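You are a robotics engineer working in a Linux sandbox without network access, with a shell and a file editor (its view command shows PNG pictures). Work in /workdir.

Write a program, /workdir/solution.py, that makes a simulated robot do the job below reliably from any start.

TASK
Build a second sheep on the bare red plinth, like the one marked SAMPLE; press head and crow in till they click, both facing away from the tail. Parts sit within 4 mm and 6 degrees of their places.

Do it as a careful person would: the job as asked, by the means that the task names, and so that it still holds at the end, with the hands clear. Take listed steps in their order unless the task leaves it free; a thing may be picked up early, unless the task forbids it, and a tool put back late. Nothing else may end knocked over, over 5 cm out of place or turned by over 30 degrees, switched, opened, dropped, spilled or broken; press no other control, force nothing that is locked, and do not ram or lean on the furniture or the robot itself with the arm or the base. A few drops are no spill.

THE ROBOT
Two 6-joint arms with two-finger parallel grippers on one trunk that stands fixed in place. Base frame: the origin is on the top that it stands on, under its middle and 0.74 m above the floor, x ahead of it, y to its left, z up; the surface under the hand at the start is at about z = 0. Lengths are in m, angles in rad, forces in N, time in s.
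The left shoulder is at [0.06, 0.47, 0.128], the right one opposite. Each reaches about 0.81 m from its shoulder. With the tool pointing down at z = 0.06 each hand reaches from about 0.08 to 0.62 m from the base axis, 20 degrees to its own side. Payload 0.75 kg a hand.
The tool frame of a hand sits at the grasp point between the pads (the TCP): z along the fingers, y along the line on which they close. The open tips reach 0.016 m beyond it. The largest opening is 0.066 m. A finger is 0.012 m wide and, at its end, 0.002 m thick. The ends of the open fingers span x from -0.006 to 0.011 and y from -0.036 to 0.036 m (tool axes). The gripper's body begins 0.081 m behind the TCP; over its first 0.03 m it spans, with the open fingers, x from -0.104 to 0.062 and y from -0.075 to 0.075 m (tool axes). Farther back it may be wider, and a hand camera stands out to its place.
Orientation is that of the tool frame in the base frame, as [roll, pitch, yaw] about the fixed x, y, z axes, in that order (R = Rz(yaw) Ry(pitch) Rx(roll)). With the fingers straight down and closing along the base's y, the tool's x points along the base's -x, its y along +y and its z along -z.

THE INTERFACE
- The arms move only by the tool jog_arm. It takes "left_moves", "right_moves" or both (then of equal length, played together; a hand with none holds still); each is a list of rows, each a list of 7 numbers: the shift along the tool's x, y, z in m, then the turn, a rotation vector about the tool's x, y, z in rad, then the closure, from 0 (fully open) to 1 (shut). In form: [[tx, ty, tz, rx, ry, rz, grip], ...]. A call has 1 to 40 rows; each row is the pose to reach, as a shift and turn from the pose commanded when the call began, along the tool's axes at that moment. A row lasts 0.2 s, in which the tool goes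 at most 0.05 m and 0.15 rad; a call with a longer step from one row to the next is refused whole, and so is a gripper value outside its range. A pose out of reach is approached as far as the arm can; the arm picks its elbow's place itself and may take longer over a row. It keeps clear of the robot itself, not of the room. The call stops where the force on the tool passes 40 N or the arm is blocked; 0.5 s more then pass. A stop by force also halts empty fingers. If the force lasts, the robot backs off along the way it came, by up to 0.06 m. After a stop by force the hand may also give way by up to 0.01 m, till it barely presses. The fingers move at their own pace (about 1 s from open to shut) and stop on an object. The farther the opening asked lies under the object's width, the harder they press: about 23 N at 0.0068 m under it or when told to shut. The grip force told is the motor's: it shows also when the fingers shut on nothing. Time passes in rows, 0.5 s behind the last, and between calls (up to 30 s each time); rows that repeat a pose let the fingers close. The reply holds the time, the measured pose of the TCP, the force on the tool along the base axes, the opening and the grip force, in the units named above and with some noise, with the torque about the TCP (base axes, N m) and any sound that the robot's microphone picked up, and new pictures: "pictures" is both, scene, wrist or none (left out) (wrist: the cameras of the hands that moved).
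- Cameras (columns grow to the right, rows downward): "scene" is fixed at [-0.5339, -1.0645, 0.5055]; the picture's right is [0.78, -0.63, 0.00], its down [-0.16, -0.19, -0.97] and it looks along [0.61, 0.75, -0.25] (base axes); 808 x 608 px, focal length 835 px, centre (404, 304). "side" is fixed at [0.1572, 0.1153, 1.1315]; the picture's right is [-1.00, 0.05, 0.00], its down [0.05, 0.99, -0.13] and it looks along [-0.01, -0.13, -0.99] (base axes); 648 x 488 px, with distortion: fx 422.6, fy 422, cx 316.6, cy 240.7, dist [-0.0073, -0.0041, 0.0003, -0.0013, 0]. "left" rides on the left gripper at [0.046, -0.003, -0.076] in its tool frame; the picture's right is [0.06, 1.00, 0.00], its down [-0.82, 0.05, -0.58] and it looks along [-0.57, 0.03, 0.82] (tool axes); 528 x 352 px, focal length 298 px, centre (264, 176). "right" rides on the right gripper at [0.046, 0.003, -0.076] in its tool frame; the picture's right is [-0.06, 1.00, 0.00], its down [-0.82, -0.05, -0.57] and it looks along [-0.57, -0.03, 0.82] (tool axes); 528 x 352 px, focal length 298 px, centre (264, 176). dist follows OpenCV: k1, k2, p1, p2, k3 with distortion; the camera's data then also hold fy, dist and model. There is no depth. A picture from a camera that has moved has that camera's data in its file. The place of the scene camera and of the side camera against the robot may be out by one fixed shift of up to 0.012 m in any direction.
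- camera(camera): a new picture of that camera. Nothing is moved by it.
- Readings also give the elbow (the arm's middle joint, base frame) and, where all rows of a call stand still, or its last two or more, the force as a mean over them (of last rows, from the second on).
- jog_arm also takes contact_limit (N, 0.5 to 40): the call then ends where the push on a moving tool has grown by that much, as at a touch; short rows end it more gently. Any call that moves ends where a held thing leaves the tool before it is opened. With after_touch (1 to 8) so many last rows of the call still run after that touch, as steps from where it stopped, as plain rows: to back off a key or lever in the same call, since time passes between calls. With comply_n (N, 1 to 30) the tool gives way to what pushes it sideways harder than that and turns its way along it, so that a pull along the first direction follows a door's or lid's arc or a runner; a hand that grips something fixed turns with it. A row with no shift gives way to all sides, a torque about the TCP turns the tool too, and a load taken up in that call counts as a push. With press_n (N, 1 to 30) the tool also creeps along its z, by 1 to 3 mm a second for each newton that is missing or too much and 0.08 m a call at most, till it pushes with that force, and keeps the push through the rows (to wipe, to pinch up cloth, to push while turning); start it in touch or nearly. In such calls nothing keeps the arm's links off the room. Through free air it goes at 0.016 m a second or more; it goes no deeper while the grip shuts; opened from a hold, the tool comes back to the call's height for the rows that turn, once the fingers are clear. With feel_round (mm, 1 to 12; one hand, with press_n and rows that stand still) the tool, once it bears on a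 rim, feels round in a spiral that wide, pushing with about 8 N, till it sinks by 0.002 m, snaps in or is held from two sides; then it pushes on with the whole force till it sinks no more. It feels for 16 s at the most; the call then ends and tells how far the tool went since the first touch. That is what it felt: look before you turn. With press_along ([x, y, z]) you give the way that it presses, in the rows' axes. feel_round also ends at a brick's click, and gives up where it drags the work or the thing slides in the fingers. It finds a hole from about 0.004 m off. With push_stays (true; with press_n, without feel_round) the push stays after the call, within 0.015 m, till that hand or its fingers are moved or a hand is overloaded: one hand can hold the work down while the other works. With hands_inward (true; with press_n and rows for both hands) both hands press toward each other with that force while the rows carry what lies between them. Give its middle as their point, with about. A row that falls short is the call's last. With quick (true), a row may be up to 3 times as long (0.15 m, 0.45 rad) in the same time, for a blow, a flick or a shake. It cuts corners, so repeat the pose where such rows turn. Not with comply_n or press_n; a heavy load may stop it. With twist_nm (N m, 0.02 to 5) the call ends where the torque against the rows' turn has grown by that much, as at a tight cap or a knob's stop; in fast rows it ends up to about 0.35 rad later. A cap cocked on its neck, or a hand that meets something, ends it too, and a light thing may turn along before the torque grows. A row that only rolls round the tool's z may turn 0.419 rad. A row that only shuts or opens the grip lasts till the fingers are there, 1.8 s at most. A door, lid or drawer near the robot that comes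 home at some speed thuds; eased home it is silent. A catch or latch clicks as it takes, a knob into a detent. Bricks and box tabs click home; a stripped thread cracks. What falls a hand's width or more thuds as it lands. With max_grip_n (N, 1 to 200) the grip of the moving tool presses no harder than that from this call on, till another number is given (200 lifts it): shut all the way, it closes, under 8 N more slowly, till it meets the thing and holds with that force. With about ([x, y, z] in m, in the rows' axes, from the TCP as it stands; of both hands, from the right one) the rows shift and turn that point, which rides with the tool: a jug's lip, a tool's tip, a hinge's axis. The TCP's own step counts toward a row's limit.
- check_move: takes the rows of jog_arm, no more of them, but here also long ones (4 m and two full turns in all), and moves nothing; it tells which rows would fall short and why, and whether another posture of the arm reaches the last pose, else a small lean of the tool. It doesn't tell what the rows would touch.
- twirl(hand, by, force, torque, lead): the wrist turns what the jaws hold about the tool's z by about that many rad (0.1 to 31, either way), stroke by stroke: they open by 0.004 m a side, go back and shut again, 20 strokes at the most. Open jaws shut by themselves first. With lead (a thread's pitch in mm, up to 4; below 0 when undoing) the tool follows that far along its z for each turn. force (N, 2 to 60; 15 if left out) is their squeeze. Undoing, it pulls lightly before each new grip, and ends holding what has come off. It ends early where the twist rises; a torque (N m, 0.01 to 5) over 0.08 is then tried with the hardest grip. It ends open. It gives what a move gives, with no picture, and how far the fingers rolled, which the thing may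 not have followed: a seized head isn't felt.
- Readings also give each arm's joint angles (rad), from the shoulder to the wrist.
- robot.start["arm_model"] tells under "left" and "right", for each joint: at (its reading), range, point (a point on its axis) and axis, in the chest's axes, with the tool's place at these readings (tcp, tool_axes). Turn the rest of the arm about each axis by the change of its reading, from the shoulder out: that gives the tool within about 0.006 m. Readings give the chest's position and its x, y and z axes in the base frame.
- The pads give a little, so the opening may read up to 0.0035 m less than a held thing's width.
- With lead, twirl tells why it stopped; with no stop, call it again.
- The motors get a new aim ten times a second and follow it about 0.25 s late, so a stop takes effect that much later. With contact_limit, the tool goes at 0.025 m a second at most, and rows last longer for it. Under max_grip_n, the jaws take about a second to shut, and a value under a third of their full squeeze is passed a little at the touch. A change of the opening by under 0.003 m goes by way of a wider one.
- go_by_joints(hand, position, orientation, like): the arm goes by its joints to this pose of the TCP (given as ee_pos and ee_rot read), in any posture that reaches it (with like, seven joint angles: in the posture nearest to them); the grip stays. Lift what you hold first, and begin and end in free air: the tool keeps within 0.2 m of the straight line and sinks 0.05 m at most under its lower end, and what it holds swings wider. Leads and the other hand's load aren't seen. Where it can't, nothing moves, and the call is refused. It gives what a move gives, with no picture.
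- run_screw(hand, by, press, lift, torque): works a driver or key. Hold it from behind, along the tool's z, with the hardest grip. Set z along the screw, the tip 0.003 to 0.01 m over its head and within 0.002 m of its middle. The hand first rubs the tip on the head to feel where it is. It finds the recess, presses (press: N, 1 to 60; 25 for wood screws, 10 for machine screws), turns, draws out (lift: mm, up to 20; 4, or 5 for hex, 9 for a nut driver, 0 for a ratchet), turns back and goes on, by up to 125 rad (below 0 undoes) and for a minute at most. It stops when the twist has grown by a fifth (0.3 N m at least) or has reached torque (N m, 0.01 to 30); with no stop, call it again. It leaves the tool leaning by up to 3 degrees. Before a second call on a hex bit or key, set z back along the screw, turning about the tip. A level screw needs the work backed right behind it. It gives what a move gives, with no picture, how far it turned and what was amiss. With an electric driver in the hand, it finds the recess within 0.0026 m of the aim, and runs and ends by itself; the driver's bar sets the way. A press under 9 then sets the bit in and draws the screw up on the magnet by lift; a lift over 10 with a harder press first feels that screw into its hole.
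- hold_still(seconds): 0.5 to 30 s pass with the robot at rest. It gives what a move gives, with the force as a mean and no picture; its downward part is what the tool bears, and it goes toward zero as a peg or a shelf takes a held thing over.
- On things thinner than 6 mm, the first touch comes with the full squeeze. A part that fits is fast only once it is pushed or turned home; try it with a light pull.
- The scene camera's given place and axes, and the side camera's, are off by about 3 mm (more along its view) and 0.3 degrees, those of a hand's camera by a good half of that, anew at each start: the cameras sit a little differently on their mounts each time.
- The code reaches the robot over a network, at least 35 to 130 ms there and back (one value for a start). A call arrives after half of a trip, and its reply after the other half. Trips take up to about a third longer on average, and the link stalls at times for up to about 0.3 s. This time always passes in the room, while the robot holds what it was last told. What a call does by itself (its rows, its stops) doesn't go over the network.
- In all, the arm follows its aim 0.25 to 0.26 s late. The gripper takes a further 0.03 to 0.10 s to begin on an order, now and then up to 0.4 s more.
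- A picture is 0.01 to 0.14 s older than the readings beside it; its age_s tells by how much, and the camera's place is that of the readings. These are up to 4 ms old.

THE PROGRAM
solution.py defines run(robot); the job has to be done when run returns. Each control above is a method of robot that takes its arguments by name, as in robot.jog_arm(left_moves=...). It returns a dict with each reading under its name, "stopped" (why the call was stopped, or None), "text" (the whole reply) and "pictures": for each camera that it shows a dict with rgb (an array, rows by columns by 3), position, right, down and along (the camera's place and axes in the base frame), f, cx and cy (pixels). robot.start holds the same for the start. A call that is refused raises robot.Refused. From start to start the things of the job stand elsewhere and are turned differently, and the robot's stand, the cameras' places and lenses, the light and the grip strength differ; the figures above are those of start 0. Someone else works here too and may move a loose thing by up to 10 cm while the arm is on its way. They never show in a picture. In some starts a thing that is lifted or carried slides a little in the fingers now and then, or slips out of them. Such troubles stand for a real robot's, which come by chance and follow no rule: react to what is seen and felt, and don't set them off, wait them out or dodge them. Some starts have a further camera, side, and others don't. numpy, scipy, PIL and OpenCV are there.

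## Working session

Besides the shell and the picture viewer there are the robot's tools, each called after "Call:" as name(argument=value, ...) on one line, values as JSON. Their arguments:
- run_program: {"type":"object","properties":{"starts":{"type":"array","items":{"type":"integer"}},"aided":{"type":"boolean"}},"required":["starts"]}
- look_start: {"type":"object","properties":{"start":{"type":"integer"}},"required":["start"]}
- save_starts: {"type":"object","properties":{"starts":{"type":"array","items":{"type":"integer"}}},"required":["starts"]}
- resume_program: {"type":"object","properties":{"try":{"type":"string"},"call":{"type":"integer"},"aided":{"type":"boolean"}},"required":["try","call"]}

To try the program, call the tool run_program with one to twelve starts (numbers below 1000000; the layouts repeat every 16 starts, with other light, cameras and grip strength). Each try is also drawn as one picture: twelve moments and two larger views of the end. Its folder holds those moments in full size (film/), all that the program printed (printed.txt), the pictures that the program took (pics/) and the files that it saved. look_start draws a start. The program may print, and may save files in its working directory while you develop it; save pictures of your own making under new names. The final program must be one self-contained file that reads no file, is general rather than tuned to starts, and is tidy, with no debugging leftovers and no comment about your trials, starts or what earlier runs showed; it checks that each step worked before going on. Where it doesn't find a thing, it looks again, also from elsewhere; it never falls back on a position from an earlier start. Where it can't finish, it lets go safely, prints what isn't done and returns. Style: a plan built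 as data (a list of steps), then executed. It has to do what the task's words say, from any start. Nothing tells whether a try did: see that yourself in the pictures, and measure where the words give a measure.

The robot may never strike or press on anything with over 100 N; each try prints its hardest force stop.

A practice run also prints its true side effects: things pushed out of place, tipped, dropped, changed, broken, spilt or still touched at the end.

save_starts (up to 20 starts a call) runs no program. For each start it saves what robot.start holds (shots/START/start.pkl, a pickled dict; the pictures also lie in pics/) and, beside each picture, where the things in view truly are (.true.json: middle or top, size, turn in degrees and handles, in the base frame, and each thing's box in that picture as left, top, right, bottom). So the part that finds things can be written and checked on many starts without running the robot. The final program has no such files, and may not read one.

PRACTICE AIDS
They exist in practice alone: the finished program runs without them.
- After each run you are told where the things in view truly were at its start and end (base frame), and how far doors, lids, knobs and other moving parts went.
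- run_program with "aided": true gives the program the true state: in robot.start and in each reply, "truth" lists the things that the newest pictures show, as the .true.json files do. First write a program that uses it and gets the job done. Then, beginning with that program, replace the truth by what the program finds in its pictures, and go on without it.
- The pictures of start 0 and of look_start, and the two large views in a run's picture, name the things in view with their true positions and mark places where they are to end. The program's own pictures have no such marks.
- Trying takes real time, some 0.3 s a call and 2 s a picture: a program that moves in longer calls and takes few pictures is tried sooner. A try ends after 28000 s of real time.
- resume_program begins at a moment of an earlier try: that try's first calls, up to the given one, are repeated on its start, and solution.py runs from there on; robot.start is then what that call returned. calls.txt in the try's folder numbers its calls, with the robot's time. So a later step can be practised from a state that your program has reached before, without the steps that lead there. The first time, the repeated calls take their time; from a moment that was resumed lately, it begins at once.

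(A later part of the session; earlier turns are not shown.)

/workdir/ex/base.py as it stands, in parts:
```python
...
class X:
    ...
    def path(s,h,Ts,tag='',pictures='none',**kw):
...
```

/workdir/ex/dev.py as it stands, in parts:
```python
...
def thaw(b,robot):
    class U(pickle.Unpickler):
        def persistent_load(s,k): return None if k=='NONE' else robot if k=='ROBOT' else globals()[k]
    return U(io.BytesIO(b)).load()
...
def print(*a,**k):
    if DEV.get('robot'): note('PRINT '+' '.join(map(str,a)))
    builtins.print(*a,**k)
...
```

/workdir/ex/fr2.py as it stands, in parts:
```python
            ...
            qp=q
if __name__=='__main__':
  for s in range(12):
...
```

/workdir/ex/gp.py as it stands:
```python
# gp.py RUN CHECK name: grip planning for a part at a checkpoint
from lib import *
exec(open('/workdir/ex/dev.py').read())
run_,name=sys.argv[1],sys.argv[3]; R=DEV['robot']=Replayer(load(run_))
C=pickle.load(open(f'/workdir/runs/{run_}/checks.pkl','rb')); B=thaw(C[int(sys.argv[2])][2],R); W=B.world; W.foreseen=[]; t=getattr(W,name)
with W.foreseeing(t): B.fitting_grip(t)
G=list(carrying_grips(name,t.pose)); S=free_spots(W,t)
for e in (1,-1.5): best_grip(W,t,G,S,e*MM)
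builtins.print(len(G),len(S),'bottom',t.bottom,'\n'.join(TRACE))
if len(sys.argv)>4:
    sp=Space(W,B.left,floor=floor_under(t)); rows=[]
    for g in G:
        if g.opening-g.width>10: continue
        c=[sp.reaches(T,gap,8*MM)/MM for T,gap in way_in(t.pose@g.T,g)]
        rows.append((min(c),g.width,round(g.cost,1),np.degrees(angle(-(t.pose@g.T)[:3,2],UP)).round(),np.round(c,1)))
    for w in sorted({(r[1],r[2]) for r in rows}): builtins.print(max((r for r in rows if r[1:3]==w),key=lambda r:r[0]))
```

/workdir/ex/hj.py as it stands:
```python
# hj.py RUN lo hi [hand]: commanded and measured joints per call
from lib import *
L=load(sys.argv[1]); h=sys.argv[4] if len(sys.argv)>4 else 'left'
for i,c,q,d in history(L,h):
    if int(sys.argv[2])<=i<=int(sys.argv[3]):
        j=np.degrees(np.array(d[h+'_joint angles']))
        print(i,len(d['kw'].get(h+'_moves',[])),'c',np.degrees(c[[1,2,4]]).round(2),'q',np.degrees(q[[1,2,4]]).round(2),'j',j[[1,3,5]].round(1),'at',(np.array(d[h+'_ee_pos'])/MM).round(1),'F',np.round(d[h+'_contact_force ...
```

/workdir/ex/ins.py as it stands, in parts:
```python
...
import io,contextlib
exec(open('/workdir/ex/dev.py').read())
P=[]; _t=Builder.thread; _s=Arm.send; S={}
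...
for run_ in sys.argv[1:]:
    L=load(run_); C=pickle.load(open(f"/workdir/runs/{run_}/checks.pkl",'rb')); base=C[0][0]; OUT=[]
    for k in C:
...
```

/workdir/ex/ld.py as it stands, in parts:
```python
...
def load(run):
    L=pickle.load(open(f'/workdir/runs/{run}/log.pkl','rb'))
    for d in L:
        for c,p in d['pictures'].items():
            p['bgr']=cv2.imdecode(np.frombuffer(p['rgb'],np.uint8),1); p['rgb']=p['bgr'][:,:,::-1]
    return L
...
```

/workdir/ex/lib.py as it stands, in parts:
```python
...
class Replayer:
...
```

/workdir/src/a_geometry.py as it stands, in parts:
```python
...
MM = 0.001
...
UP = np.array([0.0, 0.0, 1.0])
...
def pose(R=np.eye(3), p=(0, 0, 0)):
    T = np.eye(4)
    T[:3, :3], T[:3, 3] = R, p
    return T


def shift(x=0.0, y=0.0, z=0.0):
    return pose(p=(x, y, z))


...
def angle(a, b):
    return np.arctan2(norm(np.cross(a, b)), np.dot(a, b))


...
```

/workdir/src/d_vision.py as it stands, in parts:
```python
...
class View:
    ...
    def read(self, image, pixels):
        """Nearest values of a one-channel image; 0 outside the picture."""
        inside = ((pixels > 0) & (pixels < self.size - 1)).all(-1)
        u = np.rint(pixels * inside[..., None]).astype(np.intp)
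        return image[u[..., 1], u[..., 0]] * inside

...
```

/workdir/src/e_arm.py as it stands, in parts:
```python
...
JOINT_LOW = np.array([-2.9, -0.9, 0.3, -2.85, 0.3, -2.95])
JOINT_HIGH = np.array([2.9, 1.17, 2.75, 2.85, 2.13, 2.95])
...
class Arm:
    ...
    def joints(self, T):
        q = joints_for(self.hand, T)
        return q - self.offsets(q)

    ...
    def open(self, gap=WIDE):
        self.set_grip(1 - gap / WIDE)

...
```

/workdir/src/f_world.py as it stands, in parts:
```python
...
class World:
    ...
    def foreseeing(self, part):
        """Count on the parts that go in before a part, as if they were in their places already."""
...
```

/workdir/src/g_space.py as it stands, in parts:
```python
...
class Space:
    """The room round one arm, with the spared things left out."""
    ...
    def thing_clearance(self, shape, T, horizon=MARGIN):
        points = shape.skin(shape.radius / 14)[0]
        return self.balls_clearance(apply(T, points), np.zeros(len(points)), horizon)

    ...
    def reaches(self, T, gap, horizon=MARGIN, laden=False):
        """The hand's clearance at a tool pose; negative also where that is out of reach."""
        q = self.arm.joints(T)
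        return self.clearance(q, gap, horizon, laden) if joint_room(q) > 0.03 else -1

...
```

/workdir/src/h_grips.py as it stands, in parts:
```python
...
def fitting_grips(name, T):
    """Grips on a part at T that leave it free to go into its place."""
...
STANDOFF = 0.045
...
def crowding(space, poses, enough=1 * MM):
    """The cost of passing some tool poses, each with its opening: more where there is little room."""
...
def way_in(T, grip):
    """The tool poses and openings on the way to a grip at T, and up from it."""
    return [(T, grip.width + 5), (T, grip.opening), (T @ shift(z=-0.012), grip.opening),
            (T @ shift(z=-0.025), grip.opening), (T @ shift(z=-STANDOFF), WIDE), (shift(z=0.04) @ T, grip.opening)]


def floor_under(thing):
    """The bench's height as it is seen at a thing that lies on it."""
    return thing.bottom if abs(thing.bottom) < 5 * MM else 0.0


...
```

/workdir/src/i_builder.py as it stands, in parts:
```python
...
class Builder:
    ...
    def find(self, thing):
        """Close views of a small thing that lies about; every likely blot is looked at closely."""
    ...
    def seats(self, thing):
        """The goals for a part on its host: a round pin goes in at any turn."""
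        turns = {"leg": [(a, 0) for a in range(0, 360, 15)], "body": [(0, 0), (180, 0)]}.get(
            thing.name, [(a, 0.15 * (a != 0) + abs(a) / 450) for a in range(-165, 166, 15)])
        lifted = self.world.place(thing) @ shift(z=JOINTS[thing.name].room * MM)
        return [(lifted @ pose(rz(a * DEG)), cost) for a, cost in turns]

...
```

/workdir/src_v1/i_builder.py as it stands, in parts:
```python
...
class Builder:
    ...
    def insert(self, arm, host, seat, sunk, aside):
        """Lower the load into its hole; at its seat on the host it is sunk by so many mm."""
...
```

```bash
cd /workdir
cat > /tmp/g.py <<'EOF'
import sys; sys.path.insert(0,'/workdir/ex')
from lib import *
exec(open('/workdir/ex/dev.py').read())
def at(run_,k,upto=None):
    L=load(run_); R=DEV['robot']=Replayer(L); C=pickle.load(open(f'/workdir/runs/{run_}/checks.pkl','rb')); B=thaw(C[k][2],R); R.i=C[k][0]; R.arms=B.arms; R.last=B.left.reply; return B
def goalmap(B,t,g,arms):
    for arm in arms:
        sp=Space(B.world,arm,[t]); row=[]
        for goal,c in B.seats(t):
            T=goal@g.T; q=arm.joints(T)
            poses=[T, shift(z=0.02) @ T, shift(z=0.045) @ T, shift(z=0.09) @ T, T @ shift(z=-0.02), T @ shift(z=-STANDOFF)]
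            cl=[sp.reaches(P,g.opening,8*MM)/MM for P in poses]; k=int(np.argmin(cl)); qq=arm.joints(poses[k])
            tc=sp.thing_clearance(t.shape, shift(z=0.022) @ goal, 3 * MM)/MM
            row.append((f"J{np.argmin(np.minimum(qq-JOINT_LOW,JOINT_HIGH-qq))}" if cl[k]<-500 else f"{cl[k]:.0f}")+f"@{k}"+('T' if tc<=0 else ''))
        builtins.print(arm.hand,' '.join(row))
if __name__=='__main__':
    B=at('017_start6',4); W=B.world; t=W.crow; B.find(t)
    with W.foreseeing(t):
        G=list(fitting_grips('crow',t.pose))
        for arm in B.arms:
            sp=Space(W,arm,floor=floor_under(t)); ok=[g for g in G if crowding(sp,way_in(t.pose@g.T,g))<np.inf]
            builtins.print(arm.hand,len(G),len(ok),sorted({round(np.degrees(angle(-g.T[:3,2],UP))) for g in ok}))
        for s in (75,90):
            g=next(g for g in ok if round(np.degrees(angle(-g.T[:3,2],UP)))==s); goalmap(B,t,g,B.arms)
    B=at('017_start4',5); W=B.world; t=W.legs[0]; G=[g for g in fitting_grips('leg',t.pose) if g.cost==0]
    sp=Space(W,B.left); builtins.print([round(crowding(sp,way_in(t.pose@g.T,g)),1) for g in G]); goalmap(B,t,G[0],B.arms[:1])
    builtins.print([(x.name,(x.middle/MM).round(),x.lost) for x in W.things])
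EOF
export OMP_NUM_THREADS=1; python /tmp/g.py; sed -n '/lay the crow/,/put leg 1/p' runs/017_start4/trace.txt | cut -c1-110
```

```text
left 450 0 []
right 450 18 [85, 90]
c26 --- 3 lay the crow ready (call 26)
c28 search lantern s=0.62/54 m=0.62 at [ 303. -350.  115.] tilt 0
c30 search crow s=0.66/143 m=0.57 at [ 378. -260.    9.] tilt 88
c30 grip crow 1.9s NONE
c30 grip crow 7.9s right cost 2.60 w8/17 at [-37.   3.  15.] slope 90 tilt 4
c33 crow s=0.61/200 m=0.51 [-0.3  0.  -0.3] [-0.5  0.9 -0.1]
c37 crow s=0.73/132 m=0.68 [ 0.1  0.  -0.2] [-0.3 -0.2  0.2]
c38 grasped crow gap 7.3
c40 crow* s=0.88/130 m=0.81 [-0.4 -1.1 -0.2] [ 0.4 -0.1  1.1]
c42 crow* s=0.86/128 m=0.81 [ 0.4 -0.1 -0.1] [0.1 0.2 0.1]
c52 lower goal -6 got -3.3 F[ 1.  5. 17.]
c56 --- 4 lay the crow ready (call 56)
c60 search crow s=0.84/209 m=0.86 at [118. -38.   8.] tilt 88
c60 grip crow 3.0s right cost 1.31 w16/30 at [0. 1. 3.] slope 70 tilt 18
c60 --- 5 put leg 1 in place (call 60)Traceback (most recent call last):
  File "/tmp/g.py", line 24, in <module>
    g=next(g for g in ok if round(np.degrees(angle(-g.T[:3,2],UP)))==s); goalmap(B,t,g,B.arms)
StopIteration
```

```bash
cd /workdir; ls; wc -l src/*.py
```

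```text
build.py
ex
mk.sh
pics
runs
shots
solution.py
src
src_v1
src_v2
start0
t1.py
t2.py
v
  104 src/a_geometry.py
  104 src/b_shapes.py
   88 src/c_things.py
  314 src/d_vision.py
  214 src/e_arm.py
  300 src/f_world.py
  146 src/g_space.py
  162 src/h_grips.py
  452 src/i_builder.py
   60 src/j_plan.py
 1944 total
```

```bash
cd /workdir; cat src/i_builder.py
```

```text
# ------------------------------------------------------------------ skills

SURVEY = {"left": [(0.30, 0.30), (0.48, 0.22), (0.42, 0.0), (0.17, 0.05), (0.30, -0.12)],
          "right": [(0.32, -0.28), (0.44, -0.17), (0.17, -0.14)]}
SEARCH = list(itertools.product((0.14, 0.33, 0.52), (-0.28, -0.1, 0.08, 0.26, 0.42)))
PARKING = {"left": pose(DOWN, (0.33, 0.41, 0.32)), "right": pose(DOWN, (0.33, -0.47, 0.32))}
SAFE_HEIGHT = 0.265


@dataclass(frozen=True)
class Joint:
    """How a kind of part goes into its place; lengths are in mm."""
    sunk: float     # the length of the overlap of pin and hole
    proud: float    # how far over its seat the part stays until it clicks
    slack: float    # how far over its seat a part without a click may seem to be
    room: float     # the height over its seat at which the fingers must still be free
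    aside: float    # how far aside it waits, so that the camera sees past it
    top: tuple      # where to press it


JOINTS = {"leg": Joint(LEG_DEPTH, 0, 5, 0, 14, (0, 0, LEG_LENGTH)),
          "body": Joint(15, 0, 2.5, 0, 75, (4, 0, BODY_TOP)),
          "head": Joint(PEG_LENGTH, 5.5, 0, 6, 0, (0, 0, 48)),
          "crow": Joint(PEG_LENGTH, 5.5, 0, 8, 0, (-0.5, 0, 39.2))}
PROBES = [(0, 0), (0, 0), (1.5, 0), (-1.5, 0), (0, 1.5), (0, -1.5), (3, 0), (-3, 0)]


class Builder:
    def __init__(self, robot):
        self.left, self.right = self.arms = [Arm(robot, "left"), Arm(robot, "right")]
        self.world = World(self.arms)
        self.active, self.lifted, self.clear, self.ready, self.misses = None, False, False, set(), Counter()

    # ---- moving

    def travel(self, arm, q):
        if self.active not in (None, arm):
            self.park(self.active)
        self.active, self.clear = arm, False
        arm.follow(Space(self.world, arm).route(arm.aim, q))

    def park(self, arm):
        arm.follow(Space(self.world, arm).route(arm.aim, arm.joints(PARKING[arm.hand])))

    def lift_arms(self):
        for arm in (self.right, self.left):
            arm.sync()
            arm.open()
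            T, shoulder = arm.tool, SHOULDERS[arm.hand]
            if arm is self.right and T[1, 3] > -0.2:
                T[:2, 3] = shoulder[:2] + 0.42 * unit(T[:2, 3] - shoulder[:2])
            T[2, 3] = max(T[2, 3], 0.31)
            arm.slide(T, 0.04)
        self.right.follow([self.right.joints(PARKING["right"])])
        self.lifted = True

    def clear_hands(self):
        for arm in self.arms:
            self.park(arm)
        self.active, self.clear = None, True

    # ---- looking

    def snap(self, arm):
        view = arm.snap()
        if arm.grey is None:
            arm.grey = view.grey
        if arm.mount_support < 0.7 and view.gap > 60 and arm.load is None:
            arm.fit_mount(view)
        arm.mask_fingers(view)
        self.world.calibration.refresh(view)
        return view

    def look(self, points, distance, arms=None, spared=(), **options):
        """A view of some points by the hand that gets the best one; None if no hand gets any."""
        choices = []
        for arm in arms or self.arms:
            cost, q = Space(self.world, arm).viewpoint(np.array(points, float), distance, spared, **options)
            choices.append((cost + 2 * (arm.load is not None) + 0.5 * (arm is not self.active), q, arm))
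        _, q, arm = min(choices, key=lambda choice: choice[0])
        if q is None:
            return None
        self.travel(arm, q)
        view = self.snap(arm)
        self.world.notice(view)
        return view

    def spot(self, thing, view, **options):
        """Search a view for a thing whose place is not known. A small one stays lost till it is seen closely."""
        fit = view and self.world.search(thing, [view], **options)
        if fit:
            self.world.accept(thing, fit)
            thing.lost = bool(thing.rests)
        return bool(fit)

    def survey(self):
        for arm in self.arms:
            for x, y in SURVEY[arm.hand]:
                missing = [thing for thing in self.world.loose if thing.T is None]
                if arm is self.left or missing:
                    view = self.look([(x, y, 0)], 0.4, [arm], lowest=SAFE_HEIGHT)
                    for thing in missing:
                        self.spot(thing, view)
        for thing in self.world.loose:
            if thing.T is None and not thing.rests:
                self.locate(thing)

    def sweep(self, thing):
        """Views in which to look for a thing: from two sides where it was, then all over the bench."""
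        places, lines = list(SEARCH), []
        if thing.T is not None:
            last = thing.middle[:2]
            places = [last, last] + sorted(places, key=lambda place: norm(place - last))
        known = all(t.T is not None and not t.lost for t in (self.world.sample, self.world.lantern, self.world.plinth))
        for place in places:
            scatter = self.world.rng.normal(size=2) * 0.02
            view = self.look([(*place + scatter, 0.01)], 0.3 if known else 0.4, spared=[thing], apart_from=lines[-1:],
                             lowest=0.15 if known else SAFE_HEIGHT)
            if view:
                lines.append(view.line)
                yield view

    def locate(self, thing):
        if not any(self.spot(thing, view) for view in self.sweep(thing)):
            raise Setback(f"the {thing.name} can't be found")

    def find(self, thing):
        """Close views of a small thing that lies about; every likely blot is looked at closely."""
        refuted = []
        if thing.T is not None and (views := self.inspect(thing)):
            return views
        for view in self.sweep(thing):
            if self.spot(thing, view, where=around(refuted, 0.03, False), least=0.33):
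                if views := self.inspect(thing):
                    return views
                refuted.append(thing.T[:3, 3])
        raise Setback(f"the {thing.name} can't be found")

    def inspect(self, thing):
        """Two close views from different sides, if they show the thing and not another small one."""
        world, views, near = self.world, [], around([thing.middle], 0.07)
        points = apply(thing.pose, thing.shape.skin(0.008)[0])
        for _ in range(2):
            view = self.look(points, 0.17 + thing.shape.radius / 2, [views[0].arm] if views else None, [thing],
                             apart_from=[view.line for view in views])
            views += [view] if view else []
        thing.lost = True
        fit = views and world.search(thing, views, near, 0.47)
        if not fit:
            return []
        for rival in world.parts:
            if rival.rests and rival.shape is not thing.shape and (rival.T is None or rival.lost) and fit.support < 0.75:
                other = world.search(rival, views, around([fit.T[:3, 3]], 0.035), fit.support)
                if other and other.merit > fit.merit:
                    world.accept(rival, other)
                    return []
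        world.accept(thing, fit)
        return views

    def track(self, thing, views, degrees=3, millimetres=4):
        """Bring a thing's place up to date; if the last view should show it, it must be about where it was."""
        if self.world.in_sight(thing, views[-1]) < 20:
            return
        fit = self.world.refit(thing, views, degrees, millimetres, starts=8)
        if fit.support < 0.5:
            while thing.home and thing.on is thing.host:
                thing = thing.on
            thing.lost = True
            raise Setback(f"the {thing.name} is not where it was")
        self.world.accept(thing, fit)

    def examine(self, arm, thing):
        """See how a part sits on its host. One that needs no click is home if it lies in its seat."""
        view, joint = self.snap(arm), JOINTS[thing.name]
        self.track(thing.host, [view])
        self.track(thing, [view], 6, 2.5)
        misfit = thing.misfit
        if norm(misfit[:2, 3]) > 4 * MM or misfit[2, 3] > (joint.sunk - 2) * MM:
            thing.lost = True
            raise Setback(f"the {thing.name} is not in its hole")
        if not joint.proud and misfit[2, 3] < joint.slack * MM and angle(misfit[:3, 2], UP) < 5 * DEG:
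            thing.T, thing.home = thing.seat, True

    # ---- handling

    def grasp(self, arm, thing, grip, views=()):
        arm.open()
        arm.held_by = grip
        self.travel(arm, arm.joints(thing.pose @ grip.T @ shift(z=-STANDOFF)))
        view = self.snap(arm)
        if thing.on is None:
            self.track(thing, [*views, view])
        else:
            self.track(thing.on, [view])
        T = thing.pose @ grip.T
        if crowding(Space(self.world, arm, floor=floor_under(thing)), way_in(T, grip), -2.5 * MM) == np.inf:
            raise Setback(f"no room for the fingers at the {thing.name}")
        arm.open(grip.opening)
        arm.slide(T @ shift(z=-0.008))
        arm.arrive(T, -T[:3, 2])
        self.track(thing, [self.snap(arm)], 3, 1.5)
        if norm(apply(arm.tool, PAD) - apply(thing.pose @ grip.T, PAD)) > 1.5 * MM:
            arm.arrive(thing.pose @ grip.T, -T[:3, 2])
        arm.set_grip(1)
        if not -4 < arm.gap - grip.width < 1.5:
            raise Setback(f"the fingers shut to {arm.gap:.0f} mm on the {thing.name}")
        thing.put(thing.pose, arm)
        thing.T, arm.load = centred(thing.T, grip), thing

    def pick_up(self, arm, thing, grip, views=()):
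        self.grasp(arm, thing, grip, views)
        arm.slide(shift(z=0.04) @ arm.target)
        self.check_load(arm, self.snap(arm), 3 if thing.name == "leg" else 7)

    def check_load(self, arm, view, degrees=4):
        """See that the load is still held, and how it lies in the fingers."""
        world, thing = self.world, arm.load
        if not arm.holds:
            raise Setback(f"the {thing.name} slipped out")
        view.free = world.unclaimed(thing, view, ["hole"], 9)
        fit = world.refit(thing, [view], degrees, 2.5, starts=8)
        if fit.support < 0.55:
            fit = max(fit, world.refit(thing, [view], 15, 6, starts=16), key=lambda fit: fit.support)
        if fit.support > 0.4:
            world.accept(thing, fit)

    def over(self, arm, place, height):
        """The tool pose that holds the load so many mm over a place."""
        return shift(*place[:3, 2] * height * MM) @ place @ inv(arm.load.T)

    def lower(self, arm, T, goal, give):
        """Lower the tool to goal mm over the pose T, or till it has stuck for give mm of the way; tells where it got."""
        def height(tool):
            return (tool[2, 3] - T[2, 3]) / MM

        stuck = 0
        while height(arm.tool) > goal + 0.5 and stuck < give and height(arm.tool) - height(arm.target) < give + 7:
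            before = height(arm.tool)
            arm.slide(shift(z=(height(arm.target) - 2) * MM) @ T, 0.004)
            stuck = max(0, stuck + 2 - 2.5 * (before - height(arm.tool)))
        return height(arm.tool)

    def release(self, arm, host):
        """Take the pressure off, let go and draw back."""
        thing, arm.load = arm.load, None
        thing.put(thing.pose, host)
        if host:
            thing.T = thing.seat @ pose(rz(heading(thing.misfit)), UP * JOINTS[thing.name].proud * MM)
        arm.relax()
        arm.open(arm.held_by.opening)
        arm.slide(arm.target @ shift(z=-STANDOFF))
        arm.open()

    def put_down(self, arm):
        """Lay the load on a free spot of the bench."""
        thing = arm.load
        goal = best_goal(self.world, arm, thing, arm.held_by, thing.T, free_spots(self.world, thing), -1 * MM)[1]
        if goal is None:
            raise Setback(f"no place to put the {thing.name} down")
        self.travel(arm, arm.joints(shift(z=0.04) @ goal @ inv(thing.T)))
        self.check_load(arm, self.snap(arm))
        T = goal @ inv(thing.T)
        arm.slide(shift(z=0.006) @ T)
        self.lower(arm, T, -6, 3.5)
        self.release(arm, None)
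        thing.rests = RESTS[thing.name]

    def empty_hands(self, keep=None):
        for arm in self.arms:
            if arm.load not in (None, keep):
                self.put_down(arm)

    def seats(self, thing):
        """The goals for a part on its host: a round pin goes in at any turn."""
        turns = {"leg": [(a, 0) for a in range(0, 360, 15)], "body": [(0, 0), (180, 0)]}.get(
            thing.name, [(a, 0.15 * (a != 0) + abs(a) / 450) for a in range(-165, 166, 15)])
        lifted = self.world.place(thing) @ shift(z=JOINTS[thing.name].room * MM)
        return [(lifted @ pose(rz(a * DEG)), cost) for a, cost in turns]

    def fitting_grip(self, thing):
        if thing.name == "leg" and thing.pose[2, 2] < -0.1:
            thing.put(thing.pose @ pose(rx(np.pi), UP * LEG_LENGTH * MM))
        return best_grip(self.world, thing, list(fitting_grips(thing.name, thing.pose)), self.seats(thing))

    def move_aside(self, thing, views):
        """Lay a part in the open, if need be with a grip that brushes past its neighbours; tells if there is one."""
        grips, spots = list(carrying_grips(thing.name, thing.pose)), free_spots(self.world, thing)
        for enough in (1 * MM, -1.5 * MM):
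            _, arm, grip = best_grip(self.world, thing, grips, spots, enough)
            if arm:
                self.pick_up(arm, thing, grip, views)
                self.put_down(arm)
                return True
        return False

    def lay_ready(self, thing):
        """See that head or crow can be taken once the sheep stands; if not, move it now."""
        self.empty_hands()
        views = self.find(thing)
        with self.world.foreseeing(thing):
            cost = self.fitting_grip(thing)[0]
        if cost < 2.5 or not self.move_aside(thing, views):
            self.ready.add(thing)

    def fetch(self, thing):
        """Take a part so that it can go into its place; if it lies badly for that, move it first."""
        views = self.find(thing) if thing.rests and thing.on is None else []
        _, arm, grip = self.fitting_grip(thing)
        if arm:
            self.pick_up(arm, thing, grip, views)
        elif not self.move_aside(thing, views):
            raise Setback(f"no grip on the {thing.name}")
        return arm

    def fit(self, thing):
        """Put a part into its place, short of any click."""
        world, joint, host = self.world, JOINTS[thing.name], thing.host
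        self.empty_hands(keep=thing)
        arm = thing.on if isinstance(thing.on, Arm) else self.fetch(thing)
        if arm is None:
            return
        goal = best_goal(world, arm, thing, arm.held_by, thing.T, self.seats(thing), -1.5 * MM)[1]
        if goal is None:
            self.put_down(arm)
            return
        seat = inv(host.pose) @ goal @ shift(z=-joint.room * MM)
        for height, seen in ((75, world.plinth), (22, host))[thing is world.body:]:
            spots = [self.over(arm, host.pose @ seat, joint.sunk + height) @ shift(y=side * joint.aside * MM)
                     for side in (1, -1)]
            space = Space(world, arm)
            self.travel(arm, arm.joints(max(spots, key=lambda T: space.reaches(T, arm.gap, 8 * MM, laden=True))))
            view = self.snap(arm)
            self.track(seen, [view], 3, 6 if seen is world.plinth else 3)
            self.check_load(arm, view)
        self.thread(arm, seat)
        if thing is world.body:
            thing.seat = seat
        self.release(arm, host)
        if thing is world.body:
            arm.slide(arm.target @ shift(z=-0.06), 0.03)
        self.examine(arm, thing)

    def thread(self, arm, seat):
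        """Line the load up over its hole and lower it in."""
        thing, joint, host = arm.load, JOINTS[arm.load.name], arm.load.host
        probe = np.array(PROBES[self.misses[thing] % len(PROBES)]) * MM
        seat, tip = seat @ shift(*probe), UP * thing.shape.low[2]
        for height in (18, 11):
            arm.slide(self.over(arm, host.pose @ seat, joint.sunk + height))
        arm.arrive(self.over(arm, host.pose @ seat, joint.sunk + 3.5), UP, apply(thing.T, tip))
        T = self.over(arm, host.pose @ seat, 0)
        if self.lower(arm, T, joint.sunk - 6, 5.5) > joint.sunk - 4:
            self.misses[thing] += 1
            raise Setback(f"the {thing.name} did not enter its hole")
        self.lower(arm, T, joint.proud - 1, 3.5)

    def face(self, thing):
        """Turn head or crow in its socket to face away from the tail, or a part of the way."""
        world, yaw, options = self.world, heading(thing.misfit), []
        spaces = {arm: (Space(world, arm), Space(world, arm, [thing])) for arm in self.arms}
        for grip, arm, share in itertools.product(turning_grips(thing.name), self.arms, (1, 0.5)):
            arc = [thing.pose @ pose(rz(-yaw * share * t)) @ grip.T for t in np.linspace(0, 1, 7)]
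            joints = np.array([arm.joints(T) for T in arc])
            if np.abs(np.diff(joints, axis=0)).max() < 1:
                cost = grip.cost + arm.reluctance + 4 * (1 - share) + max(effort(arm, q) for q in joints)
                options.append((cost, arm, grip, arc, yaw * (1 - share)))
        for cost, arm, grip, arc, goal in sorted(options, key=lambda option: option[0]):
            passed = [(T, grip.opening) for T in arc + [arc[-1] @ shift(z=-STANDOFF)]]
            if cost + crowding(spaces[arm][0], way_in(arc[0], grip)) + crowding(spaces[arm][1], passed) < np.inf:
                break
        else:
            raise Setback(f"no way to turn the {thing.name}")
        self.grasp(arm, thing, grip)
        self.check_load(arm, self.snap(arm), 3)
        seat, yaw, height = thing.host.pose @ thing.seat, heading(thing.misfit), thing.misfit[2, 3] / MM
        arm.follow([arm.joints(self.over(arm, seat @ pose(rz(a)), height))
                    for a in np.linspace(yaw, goal, int(abs(yaw - goal) / 0.1) + 2)], 0.004)
        self.release(arm, thing.host)
        self.examine(arm, thing)

    def press(self, thing):
        """Press a part home with the fingertips."""
        world, joint, options = self.world, JOINTS[thing.name], []
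        for arm, a, slope in itertools.product(self.arms, range(0, 360, 90), (0, 10, -10)):
            if thing is not world.crow or a % 180:
                tips = pinch(np.add(joint.top, (0, 0, 5.4)), rz(a * DEG) @ ry(slope * DEG))
                T = shift(z=0.005) @ thing.pose @ tips
                cost = arm.reluctance + abs(slope) / 10 + effort(arm, arm.joints(T))
                options.append((cost + crowding(Space(world, arm), [(T, 4), (shift(z=0.03) @ T, WIDE)]), arm, tips))
        cost, arm, tips = min(options, key=lambda option: option[0])
        if cost == np.inf:
            raise Setback(f"no way to press the {thing.name}")
        self.travel(arm, arm.joints(shift(z=0.035) @ thing.pose @ tips))
        self.examine(arm, thing)
        if thing.home or joint.proud and not faces_ahead(thing):
            return
        T, clicks, drift = thing.pose @ tips, arm.clicks, np.zeros(3)
        arm.open(4)
        arm.slide(shift(z=0.012) @ T)
        arm.arrive(shift(z=0.004) @ T, UP)
        most = min(arm.force[2] + (30 if joint.proud else 15), 35)
        for depth in np.arange(0, 46, 2) * MM:
            arm.slide(shift(*drift - depth * UP) @ T, 0.004)
            drift[:2] -= 0.8 * (apply(arm.tool, PAD) - apply(T, PAD))[:2]
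            if arm.clicks > clicks or arm.force[2] > most:
                break
        clicked = joint.proud and arm.clicks > clicks
        if clicked:
            thing.T, thing.home = thing.seat @ pose(rz(heading(thing.misfit))), True
        arm.slide(shift(z=0.035) @ T)
        arm.open()
        if not clicked:
            self.examine(arm, thing)
        if not thing.home:
            raise Setback(f"the {thing.name} did not go home")

    def recover(self):
        """After a setback: draw back into free air, and look again for whatever is lost."""
        arm, world = self.active, self.world
        if arm is None:
            return
        if arm.load and not arm.holds:
            thing, arm.load = arm.load, None
            thing.put(shift(z=-thing.bottom) @ thing.pose)
            thing.lost = True
        for _ in range(3 if arm.load else 1):
            if Space(world, arm).clearance(arm.q) < 0.012 or not arm.synced:
                if arm.load is None:
                    arm.open(max(arm.gap, arm.held_by.opening if arm.held_by and arm.gap > 6 else 0))
                arm.slide(shift(z=0.03) @ arm.tool if arm.load else arm.tool @ shift(z=-0.035))
            if not arm.synced:
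                arm.sync()
        if arm.load is None:
            arm.open()
        for thing in world.loose + world.legs:
            if thing.lost and thing.host and thing.T is not None:
                thing.put(thing.pose)
                thing.rests, thing.lost = RESTS[thing.name], True
            elif thing.lost:
                self.locate(thing)

    def give_up(self):
        """Put down what is held and clear the hands, as far as that can be done."""
        for act in (self.recover, self.empty_hands, self.clear_hands):
            with contextlib.suppress(Setback):
                act()


def faces_ahead(thing):
    return thing.home or abs(heading(thing.misfit)) < 2.5 * DEG
```

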